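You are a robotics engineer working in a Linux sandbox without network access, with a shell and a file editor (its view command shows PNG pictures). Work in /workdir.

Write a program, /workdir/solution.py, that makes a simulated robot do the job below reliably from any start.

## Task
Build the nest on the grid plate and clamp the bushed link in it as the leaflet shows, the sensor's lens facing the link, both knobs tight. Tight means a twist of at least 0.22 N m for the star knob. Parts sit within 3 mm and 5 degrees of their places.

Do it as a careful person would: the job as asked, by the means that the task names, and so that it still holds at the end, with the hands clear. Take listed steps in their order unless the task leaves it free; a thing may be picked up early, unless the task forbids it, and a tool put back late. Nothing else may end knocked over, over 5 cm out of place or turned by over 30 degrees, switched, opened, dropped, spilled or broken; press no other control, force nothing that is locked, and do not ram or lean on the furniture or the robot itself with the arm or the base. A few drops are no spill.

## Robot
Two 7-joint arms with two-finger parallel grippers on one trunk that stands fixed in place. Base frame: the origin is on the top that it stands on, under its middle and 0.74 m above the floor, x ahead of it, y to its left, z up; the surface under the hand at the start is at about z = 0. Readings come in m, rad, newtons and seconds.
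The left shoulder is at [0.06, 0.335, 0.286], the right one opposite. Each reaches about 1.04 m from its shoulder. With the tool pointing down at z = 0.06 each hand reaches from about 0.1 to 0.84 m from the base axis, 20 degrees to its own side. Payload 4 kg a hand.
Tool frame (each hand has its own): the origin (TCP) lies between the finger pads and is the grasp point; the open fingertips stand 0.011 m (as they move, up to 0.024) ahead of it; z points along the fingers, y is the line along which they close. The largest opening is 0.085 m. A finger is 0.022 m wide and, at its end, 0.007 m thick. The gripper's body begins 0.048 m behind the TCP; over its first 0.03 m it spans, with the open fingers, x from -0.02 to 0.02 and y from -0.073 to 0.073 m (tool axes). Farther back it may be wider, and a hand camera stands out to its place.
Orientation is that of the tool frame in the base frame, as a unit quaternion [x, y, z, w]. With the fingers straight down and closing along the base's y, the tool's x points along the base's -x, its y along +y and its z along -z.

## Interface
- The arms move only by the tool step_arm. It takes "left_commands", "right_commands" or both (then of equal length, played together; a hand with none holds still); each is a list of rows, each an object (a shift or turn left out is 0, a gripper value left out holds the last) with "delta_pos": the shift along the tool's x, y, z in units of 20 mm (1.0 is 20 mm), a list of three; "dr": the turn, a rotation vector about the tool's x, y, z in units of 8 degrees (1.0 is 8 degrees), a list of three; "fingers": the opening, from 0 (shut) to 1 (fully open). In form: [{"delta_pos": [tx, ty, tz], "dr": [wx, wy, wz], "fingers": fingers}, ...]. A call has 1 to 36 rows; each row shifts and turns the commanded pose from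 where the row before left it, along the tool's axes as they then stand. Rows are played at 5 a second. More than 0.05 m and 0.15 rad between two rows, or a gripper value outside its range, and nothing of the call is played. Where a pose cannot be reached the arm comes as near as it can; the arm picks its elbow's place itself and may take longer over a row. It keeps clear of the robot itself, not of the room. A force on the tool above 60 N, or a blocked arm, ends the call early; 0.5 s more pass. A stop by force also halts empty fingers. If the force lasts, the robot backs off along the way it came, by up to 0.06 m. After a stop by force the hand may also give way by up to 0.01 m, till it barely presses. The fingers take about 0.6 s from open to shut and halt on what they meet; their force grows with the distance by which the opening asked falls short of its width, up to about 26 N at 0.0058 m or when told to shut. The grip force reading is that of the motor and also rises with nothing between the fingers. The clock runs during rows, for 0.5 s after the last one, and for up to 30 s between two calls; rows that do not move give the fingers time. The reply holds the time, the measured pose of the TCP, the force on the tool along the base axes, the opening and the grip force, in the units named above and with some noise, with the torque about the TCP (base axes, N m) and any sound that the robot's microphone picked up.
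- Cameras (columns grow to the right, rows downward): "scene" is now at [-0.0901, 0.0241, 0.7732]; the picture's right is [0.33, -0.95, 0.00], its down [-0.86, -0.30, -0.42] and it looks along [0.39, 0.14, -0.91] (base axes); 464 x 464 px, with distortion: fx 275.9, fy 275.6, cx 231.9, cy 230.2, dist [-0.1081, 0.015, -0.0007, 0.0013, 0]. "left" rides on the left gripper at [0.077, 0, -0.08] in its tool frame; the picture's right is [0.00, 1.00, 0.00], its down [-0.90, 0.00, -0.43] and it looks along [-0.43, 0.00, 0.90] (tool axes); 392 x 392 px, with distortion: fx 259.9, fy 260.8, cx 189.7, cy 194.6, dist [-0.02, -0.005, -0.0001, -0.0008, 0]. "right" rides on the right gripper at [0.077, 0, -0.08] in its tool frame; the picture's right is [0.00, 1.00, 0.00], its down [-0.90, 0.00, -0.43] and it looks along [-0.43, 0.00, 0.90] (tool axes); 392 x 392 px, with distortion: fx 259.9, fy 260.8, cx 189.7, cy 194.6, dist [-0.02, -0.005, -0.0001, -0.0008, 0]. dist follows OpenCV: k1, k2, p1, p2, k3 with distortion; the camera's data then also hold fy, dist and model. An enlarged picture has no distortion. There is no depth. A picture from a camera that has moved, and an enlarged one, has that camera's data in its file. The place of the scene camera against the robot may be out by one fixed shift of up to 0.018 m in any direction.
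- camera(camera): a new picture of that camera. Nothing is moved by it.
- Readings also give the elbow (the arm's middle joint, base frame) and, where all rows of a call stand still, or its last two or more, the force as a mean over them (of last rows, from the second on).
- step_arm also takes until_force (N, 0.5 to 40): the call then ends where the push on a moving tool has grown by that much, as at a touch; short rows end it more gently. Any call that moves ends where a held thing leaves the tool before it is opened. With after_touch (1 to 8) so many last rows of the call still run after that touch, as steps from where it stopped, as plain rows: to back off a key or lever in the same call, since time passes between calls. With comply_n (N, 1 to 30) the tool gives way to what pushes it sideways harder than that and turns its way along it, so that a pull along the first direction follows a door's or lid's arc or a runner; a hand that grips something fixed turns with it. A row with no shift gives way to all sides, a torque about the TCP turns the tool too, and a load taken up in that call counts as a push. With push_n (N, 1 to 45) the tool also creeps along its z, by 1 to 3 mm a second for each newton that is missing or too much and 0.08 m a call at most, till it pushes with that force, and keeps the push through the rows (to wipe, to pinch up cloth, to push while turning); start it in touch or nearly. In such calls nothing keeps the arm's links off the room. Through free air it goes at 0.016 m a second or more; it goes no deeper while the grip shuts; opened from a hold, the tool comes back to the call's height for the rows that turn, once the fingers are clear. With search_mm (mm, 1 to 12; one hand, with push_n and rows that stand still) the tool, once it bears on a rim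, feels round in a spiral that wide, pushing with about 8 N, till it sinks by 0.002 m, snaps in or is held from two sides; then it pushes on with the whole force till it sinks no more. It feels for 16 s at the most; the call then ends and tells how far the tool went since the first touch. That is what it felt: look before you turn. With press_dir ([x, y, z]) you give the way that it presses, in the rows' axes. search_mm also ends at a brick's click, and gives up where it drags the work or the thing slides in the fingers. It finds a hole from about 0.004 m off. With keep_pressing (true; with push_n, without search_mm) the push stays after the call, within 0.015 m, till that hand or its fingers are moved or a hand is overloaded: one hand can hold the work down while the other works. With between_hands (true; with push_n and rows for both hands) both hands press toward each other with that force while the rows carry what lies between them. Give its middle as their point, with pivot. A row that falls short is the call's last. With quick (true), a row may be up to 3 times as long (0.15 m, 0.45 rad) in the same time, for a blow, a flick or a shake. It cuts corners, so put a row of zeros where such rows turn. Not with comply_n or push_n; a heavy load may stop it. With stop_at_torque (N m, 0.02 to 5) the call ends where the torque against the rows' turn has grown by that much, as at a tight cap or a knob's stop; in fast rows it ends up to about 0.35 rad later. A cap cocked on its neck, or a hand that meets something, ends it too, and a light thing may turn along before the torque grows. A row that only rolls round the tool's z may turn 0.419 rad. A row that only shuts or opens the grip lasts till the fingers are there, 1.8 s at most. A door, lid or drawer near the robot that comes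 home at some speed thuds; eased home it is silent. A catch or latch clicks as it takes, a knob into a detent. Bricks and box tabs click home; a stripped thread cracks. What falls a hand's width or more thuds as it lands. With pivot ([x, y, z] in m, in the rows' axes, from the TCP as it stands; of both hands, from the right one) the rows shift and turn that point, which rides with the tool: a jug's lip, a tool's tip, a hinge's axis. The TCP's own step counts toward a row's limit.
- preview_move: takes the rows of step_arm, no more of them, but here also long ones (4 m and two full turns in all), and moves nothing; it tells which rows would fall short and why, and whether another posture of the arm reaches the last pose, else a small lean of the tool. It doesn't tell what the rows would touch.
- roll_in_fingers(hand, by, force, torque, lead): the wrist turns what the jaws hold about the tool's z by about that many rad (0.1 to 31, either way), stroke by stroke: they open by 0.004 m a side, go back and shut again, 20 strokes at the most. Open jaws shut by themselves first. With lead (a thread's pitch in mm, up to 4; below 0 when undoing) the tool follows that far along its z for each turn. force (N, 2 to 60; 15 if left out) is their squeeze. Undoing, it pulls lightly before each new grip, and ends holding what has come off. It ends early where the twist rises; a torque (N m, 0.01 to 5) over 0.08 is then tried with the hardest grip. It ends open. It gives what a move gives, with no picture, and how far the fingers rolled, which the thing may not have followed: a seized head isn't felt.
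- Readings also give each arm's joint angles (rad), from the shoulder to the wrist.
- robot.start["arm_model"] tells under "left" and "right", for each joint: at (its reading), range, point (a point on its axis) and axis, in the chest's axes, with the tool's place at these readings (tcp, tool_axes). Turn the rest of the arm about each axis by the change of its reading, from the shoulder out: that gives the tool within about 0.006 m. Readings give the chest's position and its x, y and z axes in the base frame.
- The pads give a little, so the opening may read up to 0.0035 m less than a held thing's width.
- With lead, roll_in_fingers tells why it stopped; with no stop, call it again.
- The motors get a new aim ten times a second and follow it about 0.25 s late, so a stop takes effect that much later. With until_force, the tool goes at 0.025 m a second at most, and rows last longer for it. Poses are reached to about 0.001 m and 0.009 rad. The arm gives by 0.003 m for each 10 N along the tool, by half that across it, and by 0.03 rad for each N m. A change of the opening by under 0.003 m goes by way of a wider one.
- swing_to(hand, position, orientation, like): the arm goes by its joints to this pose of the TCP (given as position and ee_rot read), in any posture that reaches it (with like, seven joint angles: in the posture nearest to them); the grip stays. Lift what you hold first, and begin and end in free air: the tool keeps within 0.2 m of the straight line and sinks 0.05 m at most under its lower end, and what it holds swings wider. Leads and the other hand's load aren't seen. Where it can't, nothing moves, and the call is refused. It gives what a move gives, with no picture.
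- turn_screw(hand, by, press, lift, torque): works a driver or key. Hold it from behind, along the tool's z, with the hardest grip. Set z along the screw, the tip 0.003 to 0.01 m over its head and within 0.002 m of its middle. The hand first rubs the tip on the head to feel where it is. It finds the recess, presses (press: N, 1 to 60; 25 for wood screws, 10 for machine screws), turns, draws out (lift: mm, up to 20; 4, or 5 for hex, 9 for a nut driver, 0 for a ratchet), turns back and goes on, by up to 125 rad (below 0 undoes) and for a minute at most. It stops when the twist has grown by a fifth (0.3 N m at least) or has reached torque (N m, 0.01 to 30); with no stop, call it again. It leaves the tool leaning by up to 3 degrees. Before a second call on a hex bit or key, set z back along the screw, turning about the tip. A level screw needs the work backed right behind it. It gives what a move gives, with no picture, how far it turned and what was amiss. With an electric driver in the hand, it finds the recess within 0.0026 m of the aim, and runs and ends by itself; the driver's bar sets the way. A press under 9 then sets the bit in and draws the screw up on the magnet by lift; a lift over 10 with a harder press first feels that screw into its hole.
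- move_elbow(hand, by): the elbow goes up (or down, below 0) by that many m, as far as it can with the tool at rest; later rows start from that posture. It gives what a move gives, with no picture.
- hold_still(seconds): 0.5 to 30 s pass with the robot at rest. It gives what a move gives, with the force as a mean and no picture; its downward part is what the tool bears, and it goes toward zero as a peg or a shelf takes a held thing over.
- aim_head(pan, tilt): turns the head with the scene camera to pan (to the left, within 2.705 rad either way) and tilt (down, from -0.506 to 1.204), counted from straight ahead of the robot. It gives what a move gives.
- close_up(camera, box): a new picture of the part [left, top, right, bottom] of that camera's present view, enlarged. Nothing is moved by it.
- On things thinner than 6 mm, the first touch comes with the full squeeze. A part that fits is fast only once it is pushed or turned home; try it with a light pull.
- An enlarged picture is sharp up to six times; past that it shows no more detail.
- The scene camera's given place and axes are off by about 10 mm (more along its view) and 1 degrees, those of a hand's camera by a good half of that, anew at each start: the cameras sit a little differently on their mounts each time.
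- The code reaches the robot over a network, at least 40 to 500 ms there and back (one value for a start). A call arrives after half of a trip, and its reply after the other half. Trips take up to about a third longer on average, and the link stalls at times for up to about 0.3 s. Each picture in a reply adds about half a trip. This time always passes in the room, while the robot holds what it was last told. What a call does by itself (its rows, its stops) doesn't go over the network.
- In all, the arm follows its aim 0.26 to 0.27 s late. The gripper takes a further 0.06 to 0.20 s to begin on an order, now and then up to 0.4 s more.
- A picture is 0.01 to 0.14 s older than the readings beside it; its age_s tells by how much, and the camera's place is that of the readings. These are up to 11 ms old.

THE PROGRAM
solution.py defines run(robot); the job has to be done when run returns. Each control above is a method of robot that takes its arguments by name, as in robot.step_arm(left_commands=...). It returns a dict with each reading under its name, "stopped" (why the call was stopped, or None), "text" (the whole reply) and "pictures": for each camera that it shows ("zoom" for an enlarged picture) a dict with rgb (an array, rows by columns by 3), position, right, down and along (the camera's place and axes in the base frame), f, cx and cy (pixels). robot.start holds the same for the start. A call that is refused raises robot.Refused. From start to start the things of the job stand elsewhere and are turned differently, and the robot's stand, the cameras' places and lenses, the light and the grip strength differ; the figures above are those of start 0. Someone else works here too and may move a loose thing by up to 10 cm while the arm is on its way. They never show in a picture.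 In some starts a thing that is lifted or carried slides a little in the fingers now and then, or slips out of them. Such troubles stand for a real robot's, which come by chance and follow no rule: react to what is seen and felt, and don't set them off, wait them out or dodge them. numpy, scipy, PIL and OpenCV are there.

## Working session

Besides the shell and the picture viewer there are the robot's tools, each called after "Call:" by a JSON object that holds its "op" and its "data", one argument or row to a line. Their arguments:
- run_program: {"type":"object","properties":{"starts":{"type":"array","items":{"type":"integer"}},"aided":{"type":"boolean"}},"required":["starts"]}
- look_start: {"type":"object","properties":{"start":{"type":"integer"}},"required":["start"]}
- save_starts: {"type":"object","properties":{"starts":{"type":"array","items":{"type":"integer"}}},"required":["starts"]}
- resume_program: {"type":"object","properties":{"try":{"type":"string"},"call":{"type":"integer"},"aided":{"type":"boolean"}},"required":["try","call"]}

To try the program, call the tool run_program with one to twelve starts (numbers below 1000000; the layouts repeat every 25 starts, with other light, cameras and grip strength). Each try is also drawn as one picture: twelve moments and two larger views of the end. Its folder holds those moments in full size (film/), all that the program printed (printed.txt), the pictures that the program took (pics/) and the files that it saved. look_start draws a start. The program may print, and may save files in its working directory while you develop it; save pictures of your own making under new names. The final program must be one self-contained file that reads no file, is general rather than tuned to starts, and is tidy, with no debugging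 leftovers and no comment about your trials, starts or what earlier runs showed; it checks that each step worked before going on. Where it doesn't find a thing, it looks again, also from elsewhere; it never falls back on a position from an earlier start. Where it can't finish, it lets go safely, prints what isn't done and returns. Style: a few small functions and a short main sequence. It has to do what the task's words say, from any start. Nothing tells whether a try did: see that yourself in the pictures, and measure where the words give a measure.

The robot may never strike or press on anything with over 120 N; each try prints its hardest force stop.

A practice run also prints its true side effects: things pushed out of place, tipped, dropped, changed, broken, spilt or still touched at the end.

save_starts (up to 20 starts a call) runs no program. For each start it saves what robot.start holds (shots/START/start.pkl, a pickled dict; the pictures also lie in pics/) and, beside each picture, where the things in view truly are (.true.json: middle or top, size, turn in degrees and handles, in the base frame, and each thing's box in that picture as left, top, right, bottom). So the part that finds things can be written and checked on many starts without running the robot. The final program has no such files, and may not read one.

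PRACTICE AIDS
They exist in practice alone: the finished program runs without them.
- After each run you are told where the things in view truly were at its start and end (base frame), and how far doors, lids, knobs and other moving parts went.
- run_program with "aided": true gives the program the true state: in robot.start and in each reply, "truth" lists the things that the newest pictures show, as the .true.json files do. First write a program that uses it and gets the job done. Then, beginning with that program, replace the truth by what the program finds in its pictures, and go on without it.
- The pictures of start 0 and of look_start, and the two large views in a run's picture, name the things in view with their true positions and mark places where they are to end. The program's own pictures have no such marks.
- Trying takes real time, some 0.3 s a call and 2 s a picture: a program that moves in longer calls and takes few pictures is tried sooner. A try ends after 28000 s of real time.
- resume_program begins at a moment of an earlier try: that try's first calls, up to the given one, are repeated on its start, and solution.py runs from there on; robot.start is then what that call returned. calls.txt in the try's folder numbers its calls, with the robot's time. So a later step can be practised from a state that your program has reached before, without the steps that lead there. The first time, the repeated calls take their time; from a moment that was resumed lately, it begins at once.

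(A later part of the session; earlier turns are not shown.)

```bash
cd /workdir && ls && wc -l src/*.py && cat src/30_arm.py
```

```text
__pycache__
cal0.py
dev
lay.py
mk.sh
mont.py
pics
runs
shots
showlog.py
solution.py
src
start0
v
    85 src/00_head.py
   102 src/10_shapes.py
   140 src/15_parts.py
    21 src/16_seats.py
   224 src/20_view.py
   393 src/30_arm.py
    62 src/40_cell.py
    59 src/50_room.py
   133 src/55_calib.py
   199 src/60_find.py
   154 src/65_search.py
   214 src/70_plan.py
   243 src/80_steps.py
    16 src/90_main.py
  2045 total

# ---------------------------------------------------------------- the gripper's bulk

FULL_OPENING = 85 * MM
DOWN = turn("y", 180)
CAMERA = shift(0.077, 0, -0.08) @ turn("y", -25.46) @ turn("z", 90)


def tip_ahead(opening):
    """How far the fingertips stand ahead of the TCP."""
    return np.sqrt(0.0575 ** 2 - (opening / 2 - 0.0055) ** 2) - 0.0328


def gripper_balls(opening):
    """Balls in the tool frame that cover the fingers, the linkage, the camera and the wrist."""
    face, tip = opening / 2 / MM, tip_ahead(opening) / MM
    skin = [(0, 0), (4, 0), (7.5, 0), (7.5, 4), (14, 7), (14, 14), (14, 22), (14, 30), (14, 38),
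            (0, 6), (0, 14), (0, 25), (0, 38), (7, 12), (7, 25)]
    half = [(x, face + y, tip - z, 0) for y, z in skin for x in (-11, -5.5, 0, 5.5, 11)]
    for t in np.linspace(0, 1, 5):
        half += [(x, (face + 9) * (1 - t) + 13 * t, (tip - 44) * (1 - t) - 77 * t, 8) for x in (-13, 0, 13)]
        half += [(x, (face + 26) * (1 - t) + 64 * t, (tip - 51) * (1 - t) - 80 * t, 9) for x in (-6, 6)]
    half += [(0, face + 18, tip - 46, 9), (0, 14, -67, 21), (0, 26, -88, 23), (62, 30, -160, 28)]
    body = [(82, 0, -97, 27), (55, 0, -110, 20), (-38, 0, -95, 25), (-38, 0, -115, 25), (62, 0, -160, 28)]
    body += [(0, 0, z, 43) for z in (-125, -155)] + [(0, 0, z, 52) for z in (-195, -235, -275, -310)]
    return np.array(half + [(x, -y, z, r) for x, y, z, r in half] + body) * MM


def fingers(tool, opening):
    """What hides things from the hand's own camera."""
    face, tip = opening / 2 / MM, tip_ahead(opening) / MM
    half = [(-12, 12, face - 0.3, face + 9, tip - 38, tip + 2), (-10, 10, face + 6, face + 16, tip - 40, tip - 4),
            (-21, 21, face + 2, face + 19, tip - 75, tip - 37), (-13, 13, face + 9, 77, -90, tip - 41)]
    boxes = half + [(a, b, -d, -c, e, f) for a, b, c, d, e, f in half] + [(-21, 21, -43, 43, -100, -47)]
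    return Thing("fingers", tool, shape=Shape((), boxes))


def outline_balls(thing, pose):
    """A thing's bulk in that pose, as points on its edges."""
    points = place(pose, thing.shape.edges[::3, :3])
    return np.c_[points, np.zeros(len(points))]


# ---------------------------------------------------------------- an arm's geometry

class Linkage:
    """Forward and inverse kinematics of one arm, for many postures at once."""

    def __init__(self, start, side):
        model = start["arm_model"][side]
        chest = shift(*start["chest position"])
        chest[:3, :3] = np.array(start["chest axes"]).T
        self.points = place(chest, np.array(model["point"]))
        self.axes = unit(np.array(model["axis"]) @ chest[:3, :3].T)
        self.rest = np.array(model["at"])
        self.low, self.high = np.array(model["range"]).T + np.array([[0.06], [-0.06]])
        tool = shift(*model["tcp"])
        tool[:3, :3] = Rotation.from_matrix(np.array(model["tool_axes"]).T).as_matrix()
        self.tool = chest @ tool
        self.screws = np.zeros((7, 4, 4))
        self.screws[:, :3, :3] = np.cross(np.eye(3), self.axes[:, None])
        self.screws[:, :3, 3] = np.cross(self.points, self.axes)

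    def chain(self, joints):
        """Tool poses, joint points and joint axes."""
        angles = (joints - self.rest)[..., None, None]
        frames = np.eye(4) + np.sin(angles) * self.screws + (1 - np.cos(angles)) * (self.screws @ self.screws)
        for i in range(1, 7):
            frames[:, i] = frames[:, i - 1] @ frames[:, i]
        points = (frames[..., :3, :3] @ self.points[..., None])[..., 0] + frames[..., :3, 3]
        return frames[:, 6] @ self.tool, points, (frames[..., :3, :3] @ self.axes[..., None])[..., 0]

    def elbow_up(self, goals):
        """Rough postures with the elbow high, facing the goals."""
        wrists = goals[:, :3, 3] - 0.31 * goals[:, :3, 2] - self.points[1]
        joints = np.tile([0, 0.5, 0, 1.6, 0, 1.0, 0], (len(goals), 1))
        joints[:, 0] = self.axes[0, 2] * np.arctan2(wrists[:, 1], wrists[:, 0])
        poses, _, axes = self.chain(joints)
        x, wanted = poses[:, :3, 0], goals[:, :3, 0]
        joints[:, 6] = np.arctan2(np.sum(np.cross(x, wanted) * axes[:, 6], 1), np.sum(x * wanted, 1))
        return joints

    def solve(self, goals, near=None):
        """Postures for the tool poses, and which of them get there."""
        goals = np.reshape(goals, (-1, 4, 4))
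        joints = self.elbow_up(goals) if near is None else np.broadcast_to(near, (len(goals), 7)).copy()
        for round_ in range(16):
            poses, points, axes = self.chain(joints)
            left = goals[:, :3, :3] @ poses[:, :3, :3].transpose(0, 2, 1)
            twist = (left - left.transpose(0, 2, 1))[:, (2, 0, 1), (1, 2, 0)]
            twist /= np.sqrt(np.maximum(1 + np.trace(left, axis1=1, axis2=2), 1e-6))[:, None]
            miss = np.hstack([goals[:, :3, 3] - poses[:, :3, 3], 0.3 * twist])
            slopes = np.concatenate([np.cross(axes, poses[:, None, :3, 3] - points), 0.3 * axes], -1)
            relax = -joints * (0, 0, 0.4, 0, 0.15, 0, 0) * (near is None and round_ < 11)
            rest = miss - np.einsum("kji,kj->ki", slopes, relax)
            pull = np.linalg.solve(slopes.transpose(0, 2, 1) @ slopes + 4e-4 * np.eye(6), rest[..., None])
            step = (slopes @ pull)[..., 0] + relax
            joints = joints + step / np.maximum(np.abs(step).max(1, keepdims=True) / 0.4, 1)
            joints[:, :6] = np.clip(joints[:, :6], self.low[:6], self.high[:6])
            if np.abs(step).max() < 1e-3:
                break
        if near is None:
            joints[:, 6] = (joints[:, 6] + np.pi) % (2 * np.pi) - np.pi
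        return joints, (np.linalg.norm(miss, axis=1) < 1.5 * MM) & (np.abs(joints[:, 6]) < 2.85)

    def limb_balls(self, joints):
        """Balls along the upper arm and the forearm."""
        points = self.chain(joints)[1]
        t = np.linspace(0, 1, 8)[:, None]
        middles = np.concatenate([points[:, i, None] * (1 - t) + points[:, i + 2, None] * t for i in (1, 3)], 1)
        return np.concatenate([middles, np.full(middles.shape[:2] + (1,), 0.058)], -1)


def strain(joints):
    """How awkward postures are: near a joint's end, near a straight joint, or twisted."""
    over = lambda values, limit, width: np.maximum(values - limit, 0) / width
    return (over(np.abs(joints[:, 6]), 1.9, 0.5) ** 2 + over(joints[:, 3], 2.3, 0.12) ** 2
            + over(-joints[:, 3], -0.8, 0.3) ** 2 + over(-joints[:, 5], -0.5, 0.2) ** 2
            + over(joints[:, 5], 1.8, 0.12) ** 2 + over(np.abs(joints[:, 4]), 0.8, 0.5) ** 2
            + over(np.abs(joints[:, 0]), 2.5, 0.3) ** 2)


def between(a, b, count):
    """Poses on the straight way from a to b, b included."""
    spin = twist_of(inverse(a) @ b)[3:]
    poses = np.array([a @ nudge([0, 0, 0, *(spin * t)]) for t in np.arange(1, count + 1) / count])
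    poses[:, :3, 3] = np.linspace(a[:3, 3], b[:3, 3], count + 1)[1:]
    return poses


# ---------------------------------------------------------------- finding a way

HOVER = 0.05        # how far above its goal the hand stops to look
CRUISE = 0.085      # the height above which the hand and its load travel
LEVERS = np.array([0.7, 0.7, 0.5, 0.55, 0.3, 0.35, 0.15])      # how far each joint moves the hand per radian


class Way:
    """The search for joint moves between two postures that keep a margin from everything."""

    def __init__(self, arm, ends, margin):
        self.arm, self.ends, self.margin = arm, ends, margin
        self.tools, self.end_gaps = arm.linkage.chain(ends)[0], self.gaps(ends)

    def lowest(self, tools):
        return (carried(self.arm.balls(), tools) @ (0, 0, 1, -1)).min(1)

    def gaps(self, joints):
        """The arm's gaps, and one more that keeps it high."""
        return np.c_[self.arm.gaps(joints), 0.025 + 0.4 * (self.lowest(self.arm.linkage.chain(joints)[0]) - CRUISE)]

    def advance(self, a, b):
        """The last clear posture on the move from a to b. Near a cramped end less room will do."""
        count = int(np.linalg.norm((b - a) * LEVERS) / min(0.02, 1.5 * self.margin)) + 2
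        postures = np.linspace(a, b, count)
        for first in range(1, count, 12):
            chunk = postures[first:first + 12]
            away = np.linalg.norm(self.arm.linkage.chain(chunk)[0][:, None, :3, 3] - self.tools[:, :3, 3], axis=-1)
            wanted = np.minimum(self.end_gaps - 2 * MM + 10 * self.margin * away[..., None], self.margin).min(1)
            blocked = (self.gaps(chunk) < wanted).any(1)
            if blocked.any():
                return postures[first + blocked.argmax() - 1]
        return b

    def clear(self, stops):
        return all(self.advance(a, b) is b for a, b in zip(stops, stops[1:]))

    def plain(self):
        """The direct move, or one that rises, crosses and comes down."""
        options = [list(self.ends)]
        for height in CRUISE + np.array([0.01, 0.04, 0.09, 0.16]):
            lifted = [shift(z=max(height - low, 0)) @ tool for tool, low in zip(self.tools, self.lowest(self.tools))]
            options.append([self.ends[0], *self.arm.linkage.solve(lifted, self.ends)[0], self.ends[1]])
        return next(filter(self.clear, options), None)

    def grow(self, tree, target):
        """Extends the nearest of the tree's paths toward a posture."""
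        path = min(tree, key=lambda path: np.linalg.norm((path[-1] - target) * LEVERS))
        reached = self.advance(path[-1], target)
        if reached is target or np.abs(reached - path[-1]).max() > 0.01:
            path = path + [reached]
            tree.append(path)
        return path

    def winding(self):
        """A way found by growing a tree of random moves from each end until the two meet."""
        trees, linkage, chance = [[[end]] for end in self.ends], self.arm.linkage, self.arm.cell.chance
        for count in range(300):
            share = chance.uniform(0, 1, 7)
            spread = chance.uniform(0.1, 0.8) * np.array([1, 0.8, 1, 0.8, 1, 1, 2.5])
            target = self.ends[0] * share + self.ends[1] * (1 - share) + chance.normal(0, spread)
            path = self.grow(trees[count % 2], np.clip(target, linkage.low + 0.03, linkage.high - 0.03))
            back = self.grow(trees[1 - count % 2], path[-1])
            if back[-1] is path[-1]:
                return (path + back[-2::-1])[::-1 if count % 2 else 1]
        return None

    def shortened(self, stops):
        """The way without the stops that can be left out."""
        if len(stops) <= 2:
            return stops
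        last = next((i for i in range(len(stops) - 1, 1, -1) if self.clear([stops[0], stops[i]])), 1)
        return stops[:1] + self.shortened(stops[last:])


def find_way(arm, joints):
    """The postures by which the arm gets to this one, with as much room as can be had; or None."""
    wide, narrow, tight = (Way(arm, np.array([arm.joints, joints]), margin * MM) for margin in (25, 13, 6))
    for way, method in ((wide, Way.plain), (narrow, Way.plain), (narrow, Way.winding), (tight, Way.winding)):
        if stops := method(way):
            return way.shortened(stops)
    return None


# ---------------------------------------------------------------- an arm's moves and looks

class Arm:
    def __init__(self, cell, side):
        self.cell, self.side = cell, side
        self.linkage = Linkage(cell.robot.start, side)
        self.mount, self.white = np.eye(4), np.full(3, 170.0)
        self.load = None            # the held thing,
        self.grip = None            # its pose in the tool frame
        self.hold = None            # and the way it was taken
        self.aim = self.pose        # the commanded pose, from which rows count
        self.rest = self.joints     # its posture while the other arm works
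        self.parked = False
        self.failures = []          # tool poses at which something did not work

    def reading(self, name):
        return np.array(self.cell.readings[f"{self.side}_{name}"])

    @property
    def pose(self):
        pose = shift(*self.reading("position"))
        pose[:3, :3] = Rotation.from_quat(self.reading("ee_rot")).as_matrix()
        return pose

    @property
    def joints(self):
        return self.reading("joint angles")

    @property
    def opening(self):
        return float(np.clip(self.reading("opening"), 0, FULL_OPENING))

    @property
    def other(self):
        return next(arm for arm in self.cell.arms if arm is not self)

    def balls(self):
        balls = gripper_balls(self.opening)
        return balls if self.load is None else np.vstack([balls, outline_balls(self.load, self.grip)])

    def bulk(self, joints, balls=None):
        """Balls that cover the arm, its hand and its load in each of the postures."""
        hand = carried(self.balls() if balls is None else balls, self.linkage.chain(joints)[0])
        return np.concatenate([self.linkage.limb_balls(joints), hand], 1)

    def limbs(self):
        """The large balls of the arm as it stands."""
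        balls = self.bulk(self.joints[None])[0]
        return balls[balls[:, 3] > 7 * MM] + (0, 0, 0, 5 * MM)

    def gaps(self, joints, balls=None, but=None):
        """The gaps (postures, things) that the arm keeps from the things, itself and the other arm."""
        bulk = self.bulk(joints, balls)
        gaps = [clearance(bulk[:, 3:], [thing for thing in self.cell.obstacles() if thing not in (self.load, but)])]
        other = self.other.bulk(self.other.rest[None])
        large = bulk[:, bulk[0, :, 3] > 20 * MM]
        for a, b in ((bulk[:, :5], large[:, 16:]), (other[:, other[0, :, 3] > 20 * MM] + (0, 0, 0, 0.02), large)):
            spans = np.sqrt(sum((a[:, :, None, i] - b[:, None, :, i]) ** 2 for i in range(3)))
            gaps.append((spans - a[:, :, None, 3] - b[:, None, :, 3]).min((1, 2))[:, None])
        return np.hstack(gaps)

    def command(self, name, **arguments):
        """Any control but plain rows; after it, rows count from where the tool is."""
        stopped = self.cell.call(name, hand=self.side, **arguments)["stopped"]
        self.aim, self.parked = self.pose, False
        self.feel_load(stopped)
        return stopped

    def feel_load(self, stopped):
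        if self.load is not None and (self.opening < 2 * MM or "left the tool" in str(stopped)):
            part, self.load = self.load, None
            part.pose = self.pose @ self.grip
            self.cell.lose(part)
            raise Trouble(f"the {part.kind} slipped out of the fingers")

    def play(self, poses, opening=None, rests=0, **options):
        """Leads the tool through the poses, a row each. Returns why it stopped early, if it did."""
        poses = list(poses)
        poses += [poses[-1] if poses else self.aim] * rests
        self.parked, stopped = False, None
        for first in range(0, len(poses), 36):
            chunk = poses[first:first + 36]
            steps = [twist_of(inverse(a) @ b) for a, b in zip([self.aim] + chunk, chunk)]
            rows = [{"delta_pos": (step[:3] / 0.02).round(6).tolist(),
                     "dr": (step[3:] / np.radians(8)).round(6).tolist()} for step in steps]
            if opening is not None and first == 0:
                rows[0]["fingers"] = float(np.clip(opening / FULL_OPENING, 0, 1))
            stopped = self.cell.call("step_arm", **{f"{self.side}_commands": rows}, **options)["stopped"]
            astray = stopped or "push_n" in options or self.off(chunk[-1]) > 4 * MM
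            self.aim = self.pose if astray else chunk[-1] @ nudge(0.25 * twist_of(inverse(chunk[-1]) @ self.pose))
            self.feel_load(stopped)
            if stopped:
                break
        return stopped

    def glide(self, goal, step=0.02, **options):
        """Moves on a straight line and comes to rest."""
        way = twist_of(inverse(self.aim) @ goal)
        count = int(max(np.linalg.norm(way[:3]) / step, np.linalg.norm(way[3:]) / 0.06)) + 1
        return self.play(between(self.aim, goal, count), rests=2, **options)

    def off(self, goal):
        """How far the tool is from a pose, with its turn counted at a finger's length."""
        miss = twist_of(inverse(self.pose) @ goal)
        return max(np.linalg.norm(miss[:3]), 0.07 * np.linalg.norm(miss[3:]))

    def swing(self, start, end, goal=None):
        """Moves the joints straight from posture to posture, in halves if that is far or is refused.

        Returns why it stopped early, if it did.
        """
        moves = np.abs(end - start)
        if moves[:6].max() < 1:
            tool = self.linkage.chain(end[None])[0][0] if goal is None else goal
            try:
                return self.command("swing_to", position=tool[:3, 3].tolist(), like=end.tolist(),
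                                    orientation=Rotation.from_matrix(tool[:3, :3]).as_quat().tolist())
            except Refusal:
                if moves.max() < 0.2:
                    raise
        return self.swing(start, (start + end) / 2) or self.swing((start + end) / 2, end, goal)

    def follow(self, stops, goal=None):
        """Swings from stop to stop; if the arm meets something, it goes back to the last one."""
        for last, stop in zip(stops, stops[1:]):
            if stopped := self.swing(last, stop, goal if stop is stops[-1] else None):
                self.swing(self.joints, last)
                raise Trouble(f"the {self.side} arm was held up: {stopped}")

    def travel(self, goal, joints=None):
        """Goes to a pose by a free way and comes to rest there."""
        stops = find_way(self, self.linkage.solve(goal)[0][0] if joints is None else joints)
        try:
            if stops is None:
                raise Trouble(f"the {self.side} arm found no way to {np.round(goal[:3, 3], 3)}")
            self.follow(stops, goal)
        except Trouble:
            self.failures.append(goal)
            raise

    def set_fingers(self, opening):
        self.play([], opening, rests=1)

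    def withdraw(self, opening):
        """Opens the fingers and rises straight up."""
        self.set_fingers(opening)
        self.glide(shift(z=HOVER) @ self.aim, 0.01)

    def park(self):
        """Draws the arm clear of the work: to its own side, or upright if there is no room there."""
        if self.parked:
            return
        outward = self.linkage.axes[0, 2] * np.sign(self.linkage.points[0, 1])
        postures = np.array([[outward * np.radians(azimuth), 0.1, 0, elbow, 0, wrist, 0]
                             for elbow, wrist, azimuths in ((2.05, 1.0, (80, 100, 60, 120)), (0.35, 1.8, (80, 40, 0, -40, -65)))
                             for azimuth in azimuths])
        for joints in postures[self.gaps(postures).min(1) > 0.03]:
            if stops := find_way(self, joints):
                try:
                    self.follow(stops)
                except Refusal:
                    continue
                self.rest, self.parked = self.joints, True
                return
        raise Trouble(f"the {self.side} arm has no place to wait")

    def look(self, at=None, reach=None):
        """A picture from the hand's camera, enlarged to the given reach round a point."""
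        lens = View(self.cell.robot.start["pictures"][self.side])
        lens.pose = self.pose @ CAMERA @ self.mount
        view = View(self.cell.picture(self.side, lens, at, reach))
        view.tool = view.given @ inverse(CAMERA)
        view.tool[:3, 3] = self.reading("position")
        view.given = view.tool @ CAMERA
        view.pose = view.given @ self.mount
        view.white, view.hand = self.white, [fingers(view.tool, self.opening)]
        view.limbs = np.vstack([self.linkage.limb_balls(self.joints[None])[0, :12], self.other.limbs()])
        return view
```

```bash
cd /workdir && cat dev/x10.py && python3 -c "
import pickle
d=pickle.load(open('runs/019_start0/probe.pkl','rb'))
print(len(d['out']))
for o in d['out'][:360:30]:
    print(o['side'],o['c'],o['lead'],len(o['poses']),o['text'][:700]); print()
"
```

```text
def rows_for(a, poses, op):
    steps = [twist_of(inverse(p) @ q) for p, q in zip([a] + poses, poses)]
    return [{"delta_pos": (s[:3] / 0.02).round(6).tolist(), "dr": (s[3:] / np.radians(8)).round(6).tolist(), "fingers": op} for s in steps]
def run(robot):
    cell = Cell(robot); rng = np.random.default_rng(1); out = []
    find_room(cell)
    for arm in cell.arms: arm.park(); arm.set_fingers(0.034)
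    while len(out) < 360:
        arm = cell.arms[rng.integers(2)]
        c = np.array([(0.06, 0.335), (0.06, 0.335), (0.06, -0.335), (0, 0)][rng.integers(4)])
        a = rng.uniform(-2.0, 2.0); d = np.array([np.cos(a), np.sin(a), 0]); z = rng.uniform(0.03, 0.12)
        tilt = rng.uniform(-50, 50)
        R = turn("z", rng.uniform(0, 360)) @ DOWN @ turn("y", tilt)
        poses = np.array([shift(*(np.r_[c, z] + d * r)) @ R for r in np.arange(0.22, 0.045, -0.006)])[:29]
        J, ok = arm.linkage.solve(poses[:1])
        if not ok[0] or strain(J)[0] > 3: continue
        Js = [J[0]]
        for p in poses[1:]:
            j, k = arm.linkage.solve(p, Js[-1]); Js.append(j[0] if k[0] else Js[-1] * np.nan)
            if not k[0]: break
        Js = np.array(Js); good = np.isfinite(Js).all(1); Js = Js[good]
        g = arm.gaps(Js)
        idx = [1, 2, 3, 4, -2, -1]
        if g[0, idx].min() < 0.025 or g[:, idx].min() > 0.005: continue
        lead = list(arm.linkage.chain(np.linspace(arm.joints, J[0], 7)[1:-1])[0])
        try:
            r = robot.preview_move(**{arm.side + "_commands": rows_for(arm.pose, lead + list(poses), 0.4)})
        except robot.Refused as e: print('refused', e); continue
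        out.append(dict(side=arm.side, c=c, poses=poses, Js=Js, text=r['text'], lead=len(lead)))
    _pk.dump(dict(out=out, start=robot.start, rd=cell.readings), open('probe.pkl', 'wb'))
360
right [0 0] 5 29 right hand would fall short: row 29, 30, 31, 32, 33, 34 (row 29: the arm would meet the robot's body; short by 0.006 m and 0.0 rad; no clear posture reaches the last pose from here)

right [0 0] 5 29 right hand would fall short: row 34 (row 34: the arm would meet the robot's body; short by 0.005 m and 0.0 rad; no clear posture reaches the last pose from here; it does with the tool turned by [0.105, 0.244, 0.0] rad about the base axes)

left [0 0] 5 29 left hand would fall short: row 32, 33, 34 (row 32: the arm would meet the robot's body; short by 0.005 m and 0.0 rad; no clear posture reaches the last pose from here)

right [0.06  0.335] 5 29 right hand would fall short: row 23, 24, 25, 26, 27, 28, 29, 30, 31, 32, 33, 34 (row 23: the arm would meet the other arm; short by 0.009 m and 0.0 rad; no clear posture reaches the last pose from here)

right [0.06  0.335] 5 29 right hand would fall short: row 21, 22, 23, 24, 25, 26, 27, 28, 29, 30, 31, 32, 33, 34 (row 21: the arm would meet the robot's body; short by 0.004 m and 0.0 rad; no clear posture reaches the last pose from here)

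right [0.06  0.335] 5 29 right hand would fall short: row 24, 25, 26, 27, 28, 29, 30, 31, 32, 33, 34 (row 24: the arm would meet the other arm; short by 0.007 m and 0.0 rad; no clear posture reaches the last pose from here)

right [0 0] 5 29 right hand would fall short: row 32, 33, 34 (row 32: the arm would meet the robot's body; short by 0.005 m and 0.0 rad; no clear posture reaches the last pose from here)

left [ 0.06  -0.335] 5 29 left hand would fall short: row 30, 31, 32, 33, 34 (row 30: the arm would meet the robot's body; short by 0.004 m and 0.0 rad; no clear posture reaches the last pose from here)

right [0.06  0.335] 5 29 right hand would fall short: row 25, 26, 27, 28, 29, 30, 31, 32, 33, 34 (row 25: the arm would meet the robot's body; short by 0.009 m and 0.0 rad; no clear posture reaches the last pose from here)

left [0 0] 5 29 left hand would fall short: row 33, 34 (row 33: the arm would meet the robot's body; short by 0.007 m and 0.0 rad; no clear posture reaches the last pose from here)

right [ 0.06  -0.335] 5 29 right hand would fall short: row 30, 31, 32, 33, 34 (row 30: the arm would meet the robot's body; short by 0.009 m and 0.0 rad; no clear posture reaches the last pose from here)

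left [0 0] 5 29 left hand would fall short: row 33, 34 (row 33: the arm would meet the robot's body; short by 0.008 m and 0.0 rad; no clear posture reaches the last pose from here)
```

```bash
cd /workdir && cat src/00_head.py src/10_shapes.py src/40_cell.py src/50_room.py && grep -n "shoulder\|mast\|pole" src/15_parts.py && cat dev/load.py dev/lw.py
```

```text
"""Builds the nest for link C-52 on the grid plate and clamps the bushed link in it.

The plate's holes calibrate the cameras. Every part is found by fitting the outline of its
solid model to the pictures, gripped in a pose that is checked for reach and clearance, seen
again in the fingers, felt home and then looked at in its place.
Lengths are in metres and poses are 4x4 matrices in the base frame, unless said otherwise.
"""
from collections import namedtuple
from functools import cache, cached_property, reduce

import cv2
import numpy as np
from scipy import ndimage
from scipy.optimize import least_squares
from scipy.spatial.transform import Rotation

MM = 0.001
UP = np.array([0.0, 0.0, 1.0])


class Trouble(Exception):
    """A step did not work out."""


class Refusal(Trouble):
    """The robot would not do what was asked, and did not move."""


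# ---------------------------------------------------------------- poses

def shift(x=0.0, y=0.0, z=0.0):
    pose = np.eye(4)
    pose[:3, 3] = x, y, z
    return pose


def turn(axis, degrees):
    pose = np.eye(4)
    pose[:3, :3] = Rotation.from_euler(axis, degrees, degrees=True).as_matrix()
    return pose


def nudge(twist):
    """The pose made of a shift (first three numbers) and a rotation vector (last three)."""
    pose = shift(*twist[:3])
    pose[:3, :3] = cv2.Rodrigues(np.array(twist[3:6], float))[0]
    return pose


def twist_of(pose):
    return np.r_[pose[:3, 3], Rotation.from_matrix(pose[:3, :3]).as_rotvec()]


def inverse(pose):
    return np.linalg.inv(pose)


def place(pose, points):
    return points @ pose[:3, :3].T + pose[:3, 3]


def local(pose, points):
    return (points - pose[:3, 3]) @ pose[:3, :3]


def unit(vectors):
    return vectors / (np.linalg.norm(vectors, axis=-1, keepdims=True) + 1e-12)


def ramp(values, low, high):
    return np.clip((values - low) / (high - low), 0, 1)


def heading(pose):
    return np.degrees(np.arctan2(pose[1, 0], pose[0, 0]))


def lean(pose):
    """Degrees between the pose's z axis and the vertical."""
    return np.degrees(np.arccos(np.clip(pose[2, 2], -1, 1)))


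def apart(a, b):
    return np.linalg.norm(a[:3, 3] - b[:3, 3])


# ---------------------------------------------------------------- solid models

def ring(radius, z, x=0.0, y=0.0, lobes=0.0):
    """Points and tangents round a level circle, or round a six-lobed star (in mm)."""
    a = np.linspace(0, 2 * np.pi, int(np.clip(radius * 3, 16, 60)), endpoint=False)
    curve = lambda t: np.stack([x + (radius + lobes * np.cos(6 * t)) * np.cos(t),
                                y + (radius + lobes * np.cos(6 * t)) * np.sin(t), z + 0 * t], 1)
    return np.c_[curve(a) * MM, unit(curve(a + 1e-3) - curve(a))]


def line(a, b):
    """Points and tangents along a straight edge (in mm)."""
    a, b = np.array(a, float), np.array(b, float)
    count = int(np.clip(np.linalg.norm(b - a) / 2.5, 2, 24))
    points = a + (np.arange(count)[:, None] + 0.5) / count * (b - a)
    return np.c_[points * MM, np.tile(unit(b - a), (count, 1))]


def loop(*corners):
    return np.vstack([line(a, b) for a, b in zip(corners, corners[1:] + corners[:1])])


def box_edges(x0, x1, y0, y1, z0, z1):
    corners = (x0, y0), (x1, y0), (x1, y1), (x0, y1)
    return np.vstack([loop(*[(x, y, z) for x, y in corners]) for z in (z0, z1)]
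                     + [line((x, y, z0), (x, y, z1)) for x, y in corners])


class Shape:
    """Upright cones (x, y, z0, z1, r0, r1), boxes (x0, x1, y0, y1, z0, z1) and edges, in mm."""

    def __init__(self, cones=(), boxes=(), edges=(), shank=0):
        self.shank = shank * MM
        self.cones = np.array(cones, float).reshape(-1, 6) * MM
        self.boxes = np.array(boxes, float).reshape(-1, 6) * MM
        self.edges = np.vstack(edges) if edges else np.zeros((0, 6))
        bounds = [(x - max(r), x + max(r), y - max(r), y + max(r), z0, z1)
                  for x, y, z0, z1, *r in self.cones] + list(self.boxes)
        low, high = np.min(bounds, 0)[::2], np.max(bounds, 0)[1::2]
        self.middle, self.size = (low + high) / 2, high - low
        self.radius = np.linalg.norm(self.size) / 2

    def scatter(self, count, shallowest, deepest):
        """Points spread through the shape, between two depths under its surface."""
        points = self.middle + self.size * (np.random.default_rng(0).random((count, 3)) - 0.5)
        depths = -self.distance(points)
        return points[(depths > shallowest) & (depths < deepest)]

    @cached_property
    def core(self):
        points = self.scatter(1500, MM, np.inf)
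        return points[points[:, 2] > self.shank][:40]

    def distance(self, points):
        """Signed distance from points in the shape's frame to its surface."""
        x, y, z = np.ascontiguousarray(np.moveaxis(points, -1, 0))
        nearest = np.full(x.shape, np.inf)
        sides = []
        for cx, cy, z0, z1, r0, r1 in self.cones:
            radius = r0 if r0 == r1 else np.interp(z, (z0, z1), (r0, r1))
            sides.append([np.sqrt((x - cx) ** 2 + (y - cy) ** 2) - radius, np.maximum(z0 - z, z - z1)])
        for x0, x1, y0, y1, z0, z1 in self.boxes:
            sides.append([np.maximum(x0 - x, x - x1), np.maximum(y0 - y, y - y1),
                          np.maximum(z0 - z, z - z1)])
        for gaps in sides:
            outside = np.sqrt(sum(np.maximum(gap, 0) ** 2 for gap in gaps))
            nearest = np.minimum(nearest, outside + np.minimum(reduce(np.maximum, gaps), 0))
        return nearest

    def hides(self, points, eye, depth=0.4 * MM):
        """Which points' lines to the eye pass that deep through the shape (all in its frame)."""
        way = eye - points + 1e-9
        start = 1.5 * MM / np.linalg.norm(way, axis=1)
        hidden = np.zeros(len(points), bool)
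        for box in self.boxes:
            low, high = (box[::2] + depth - points) / way, (box[1::2] - depth - points) / way
            hidden |= (np.maximum(np.minimum(low, high).max(1), start) < np.minimum(np.maximum(low, high).min(1), 1))
        for x, y, z0, z1, r0, r1 in self.cones:
            low, high = (z0 + depth - points[:, 2]) / way[:, 2], (z1 - depth - points[:, 2]) / way[:, 2]
            enter, leave = np.maximum(np.minimum(low, high), start), np.minimum(np.maximum(low, high), 1)
            dx, dy = points[:, 0] - x, points[:, 1] - y
            closest = np.clip(-(dx * way[:, 0] + dy * way[:, 1]) / (way[:, 0] ** 2 + way[:, 1] ** 2), enter, leave)
            for t in [closest] if r0 == r1 else [closest, enter, leave]:
                radius = r0 + (r1 - r0) * (points[:, 2] + t * way[:, 2] - z0) / (z1 - z0) - depth
                hidden |= (enter < leave) & ((dx + t * way[:, 0]) ** 2 + (dy + t * way[:, 1]) ** 2 < radius ** 2)
        return hidden

    def outline(self, eye):
        """Points and tangents of the edges and rims that the eye sees."""
        edges = [self.edges]
        for x, y, z0, z1, r0, r1 in self.cones / MM:
            if z1 - z0 > 4:
                dx, dy, dz = eye / MM - (x, y, z0)
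                cosine = (r0 + (r1 - r0) * dz / (z1 - z0)) / (np.hypot(dx, dy) + 1e-9)
                for side in (-1, 1) if abs(cosine) < 1 else ():
                    a = np.arctan2(dy, dx) + side * np.arccos(cosine)
                    edges.append(line(*[(x + r * np.cos(a), y + r * np.sin(a), z)
                                        for r, z in ((r0, z0), (r1, z1))]))
        edges = np.vstack(edges)
        return edges[~self.hides(edges[:, :3], eye)]


# ---------------------------------------------------------------- the work cell

def note(text):
    print(text, flush=True)


class Cell:
    """The robot and what is known of its surroundings."""

    def __init__(self, robot):
        self.robot = robot
        self.readings = dict(robot.start)
        self.arms = [Arm(self, side) for side in ("left", "right")]
        self.mount, self.white = np.eye(4), np.full(3, 170.0)
        self.chance = np.random.default_rng(0)
        self.plate = None
        self.room = []          # the fixed things round the robot
        self.parts = []         # the loose things whose poses are known
        self.trails = []        # where things were last before they got lost
        self.stopovers = []     # where parts were set down on their way to their seats
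        self.fixtures = [Thing("slab", turn("y", 90)), Thing("pole", shift(z=0.1) @ turn("y", -16)),
                         Thing("mast", turn("z", np.degrees(self.readings["head pan, tilt"][0])))]
        self.fixtures += [Thing("shoulder", shift(*arm.linkage.points[0, :2])) for arm in self.arms]

    def call(self, name, **arguments):
        try:
            reply = getattr(self.robot, name)(**arguments)
        except self.robot.Refused as refusal:
            raise Refusal(f"{name} was refused: {refusal}") from refusal
        self.readings.update(reply)
        return reply

    def obstacles(self):
        return self.fixtures + self.room + self.parts

    def of_kind(self, kind):
        return [part for part in self.parts if part.kind == kind]

    def missing(self):
        return [kind for kind in KINDS if len(self.of_kind(kind)) < KINDS[kind].count]

    def lose(self, part):
        self.parts.remove(part)
        self.trails.append(part.middle)

    def picture(self, camera, lens, at=None, reach=None):
        if at is None:
            return self.call("camera", camera=camera)["pictures"][camera]
        size = len(lens.rgb)
        half = np.clip(reach * lens.scale(at), size / 12, size / 2)
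        u, v = np.clip(lens.project(np.array(at)), half, size - half)
        box = [float(edge) for edge in (u - half, v - half, u + half, v + half)]
        return self.call("close_up", camera=camera, box=box)["pictures"]["zoom"]

    def look(self, at=None, reach=None):
        """A picture from the scene camera, enlarged to the given reach round a point."""
        lens = View(self.robot.start["pictures"]["scene"], self.mount)
        view = View(self.picture("scene", lens, at, reach), self.mount)
        view.white, view.limbs = self.white, np.vstack([arm.limbs() for arm in self.arms])
        return view


# ---------------------------------------------------------------- finding the fixed things

def level_grid(middle, half, step, z):
    """A square of points at one height; the first index runs along x."""
    ticks = np.arange(-half, half + step / 2, step)
    x, y = np.meshgrid(middle[0] + ticks, middle[1] + ticks, indexing="ij")
    return np.stack([x, y, np.full(x.shape, z)], -1)


def find_plate(view, middle, half, yaws):
    """The plate's rough pose from the pattern of dark holes, and how clear that pattern is."""
    step = 2.5 * MM
    points = level_grid(middle, half + 0.14, step, PLATE_TOP)
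    grey = np.log(sample(view.rgb, view.project(points)).mean(-1) + 10)
    around = np.min([np.roll(ndimage.gaussian_filter(grey, 1.2), (round(7 * np.cos(a)), round(7 * np.sin(a))), (0, 1))
                     for a in np.arange(8) * np.pi / 4], 0)
    dark = np.clip(around - ndimage.gaussian_filter(grey, 1.2), 0, 0.4) * view.inside(view.project(points))
    dark = ndimage.gaussian_filter(ndimage.maximum_filter(dark, 2), 0.7) / 0.4
    rim, best = int(0.14 / step), (0, None)
    for yaw in yaws:
        offsets = np.round(place(turn("z", yaw), np.c_[HOLES, np.zeros(len(HOLES))] * MM) / step).astype(int)
        score = sum(dark[rim + i:i - rim, rim + j:j - rim] for i, j, _ in offsets) / len(HOLES)
        i, j = np.unravel_index(score.argmax(), score.shape)
        if score[i, j] > best[0]:
            best = score[i, j], shift(*points[rim + i, rim + j]) @ turn("z", yaw)
    return best[1], best[0]


def find_leaflet(view, plate):
    """The leaflet leans behind the plate, facing it; its pose is that of its lower edge."""
    foot = plate @ shift(0.22, 0, -PLATE_TOP)
    poses = [foot @ turn("z", yaw) @ turn("y", LEAFLET_LEAN) for yaw in range(-8, 9, 2)]
    pose = scan(SHAPES["leaflet"], poses, [view], lattice(0.13, 5 * MM), 5 * MM)[0][1]
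    return fit(SHAPES["leaflet"], pose, [view], level(0.01, 0.03), 2 * COARSE)


def find_room(cell):
    """Finds the plate and its surroundings, roughly, before the cameras are calibrated."""
    for view in (View(cell.robot.start["pictures"]["scene"]), None):
        if view is None:
            for arm in cell.arms:
                arm.park()
            view = cell.look()
        pose, clarity = find_plate(view, (0.3, 0.1), 0.4, range(-90, 90, 2))
        if clarity > 0.35:
            cell.plate = Thing("plate", fit(SHAPES["plate"], pose, [view], level(0.005, 0.03), 1.5 * COARSE)[0])
            map_room(cell, view, margin=0.02)
            return
    raise Trouble("the grid plate is not in sight")


def map_room(cell, view, margin=0.0):
    """Notes the plate with its studs, the leaflet and the wall behind it as obstacles."""
    plate = cell.plate.pose
    leaflet = find_leaflet(view, plate)[0] @ shift(-margin)
    wall = plate @ shift(local(plate, leaflet[:3, 3])[0] + LEAFLET_DEPTH)
    cell.room = [cell.plate, Thing("leaflet", leaflet), Thing("slab", wall)]
    cell.room += [Thing("stud", plate @ shift(x * MM, y * MM)) for x, y in STUDS]
68:    "mast": Shape([(0, 0, 0, 140, 52, 52)], [(-60, 78, -24, 24, 70, 135)]),
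69:    "pole": Shape([(0, 0, 0, 750, 24, 24)]),
70:    "shoulder": Shape([(0, 0, 0, 335, 50, 50)]),
import glob,pickle,sys,json,time
sys.path.insert(0,'/workdir')
from mont import mont
for f in sorted(glob.glob('/workdir/src/[0-8]*.py')): exec(compile(open(f).read(),f,'exec'))
np.set_printoptions(suppress=True,linewidth=170,precision=3)
class Fake:
    def __init__(s,n): s.start=pickle.load(open(f'/workdir/shots/{n}/start.pkl','rb'))
def draw(v,items,k=2,im=None):
    if im is None: im=cv2.resize(v.rgb[...,::-1].astype(np.uint8),None,fx=k,fy=k,interpolation=cv2.INTER_CUBIC)
    for shape,pose in items:
        _,px,_=seen_outline(v,shape,pose)
        for u in px: cv2.circle(im,tuple(np.round((u+.5)*k-.5).astype(int)),1 if k>1.5 else 0,(255,0,255),-1)
    return im
class R0: pass
def load_run(run):
    d=pickle.load(open(f'/workdir/runs/{run}/log.pkl','rb')); out=[]
    r=R0(); r.start=d['start']; cell=Cell(r); cell.plate=Thing('plate',d['plate']); d['cell']=cell
    cell.room=[cell.plate if k=='plate' else Thing(k,p) for k,p,*_ in d['final'][5:] if k not in KINDS]
    cell.mount=d['scene']
    for a in cell.arms: a.mount=d['mounts'][a.side]
    d['T']=[Thing(k,p,u) for k,p,pl,u in d['final'] if k in KINDS]
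    for i,e in enumerate(d['log']):
        v=View(e['pic']); v.e=e; v.i=i; v.tag=e['tag']; v.cam=e['cam']; v.zoom=not np.any(v.dist); cell.readings.update(e['rd'])
        v.given=e['given']; v.pose=e['pose']; v.white=e['white']
        if e['cam']=='scene': v.limbs=np.vstack([a.limbs() for a in cell.arms])
        else:
            a=cell.arms[e['cam']=='right']; v.tool=e['tool']
            v.hand=[fingers(v.tool,a.opening)]; v.limbs=np.vstack([a.linkage.limb_balls(a.joints[None])[0,:12],a.other.limbs()])
        out.append(v)
    return d,out
def wide(V): return [v for v in V if v.tag in('search','vantage') and (not v.zoom or v.cam=='scene' and v.focal[0]<1300)]
def crop(v,thing,items=None,size=300,span=None):
    span=span or thing.shape.radius*1.5+.01; k=size/(2*span*v.scale(thing.middle)); u=v.project(thing.middle)
    M=np.array([[k,0,size/2-k*u[0]],[0,k,size/2-k*u[1]]]); im=cv2.warpAffine(v.rgb[...,::-1].astype(np.uint8),M,(size,size),flags=cv2.INTER_CUBIC)
    for t in ([thing] if items is None else items):
        for p in seen_outline(v,t.shape,t.pose)[1]: cv2.circle(im,tuple(np.round(M@np.r_[p,1]).astype(int)),1,(255,0,255),-1)
    return im
def label(im,t):
    cv2.putText(im,t,(2,14),cv2.FONT_HERSHEY_SIMPLEX,.45,(0,0,0),3); cv2.putText(im,t,(2,14),cv2.FONT_HERSHEY_SIMPLEX,.45,(255,255,255),1); return im
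def state(run,i=None,t=None):
    d=pickle.load(open(f'/workdir/runs/{run}/log.pkl','rb'))
    r=R0(); r.start=d['start']; cell=Cell(r)
    if i is None: i=max(k for k,e in enumerate(d['log']) if e['t']<=t)
    e=d['log'][i]; cell.readings.update(e['rd']); th=[]
    for k,p,pl,u in e['things'][5:]:
        x=Thing(k,p,u); x.placed=pl; th.append(x)
    cell.room=[x for x in th if x.kind not in KINDS]; cell.plate=cell.room[0]; cell.parts=[x for x in th if x.kind in KINDS]
    cell.mount=d['scene']
    for a in cell.arms:
        a.mount=d['mounts'][a.side]; a.rest=a.joints; a.aim=a.pose
        if a.side in e['grips']:
            k,a.grip=e['grips'][a.side]; a.load=min(cell.of_kind(k),key=lambda p:(p.placed,apart(p.pose,a.pose)))
    return cell,d,i
def closes(kind,tags=None):
    for f in sorted(glob.glob('/tmp/close_%s_*.pkl'%kind)):
        for r in pickle.load(open(f,'rb')):
            if tags and r['tag'] not in tags: continue
            v=View(r['pic']); v.pose=r['pose']; v.tool=r['tool']; v.white=r['white']; v.hand=[fingers(v.tool,r['opening'])]
            v.things=[Thing(k,p) for k,p in r['things']]; v.tag=r['tag']; v.name='%s %s %d'%(r['tag'],r['run'],r['i']); v.at=r['at']; v.opening=r['opening']
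            yield v
```

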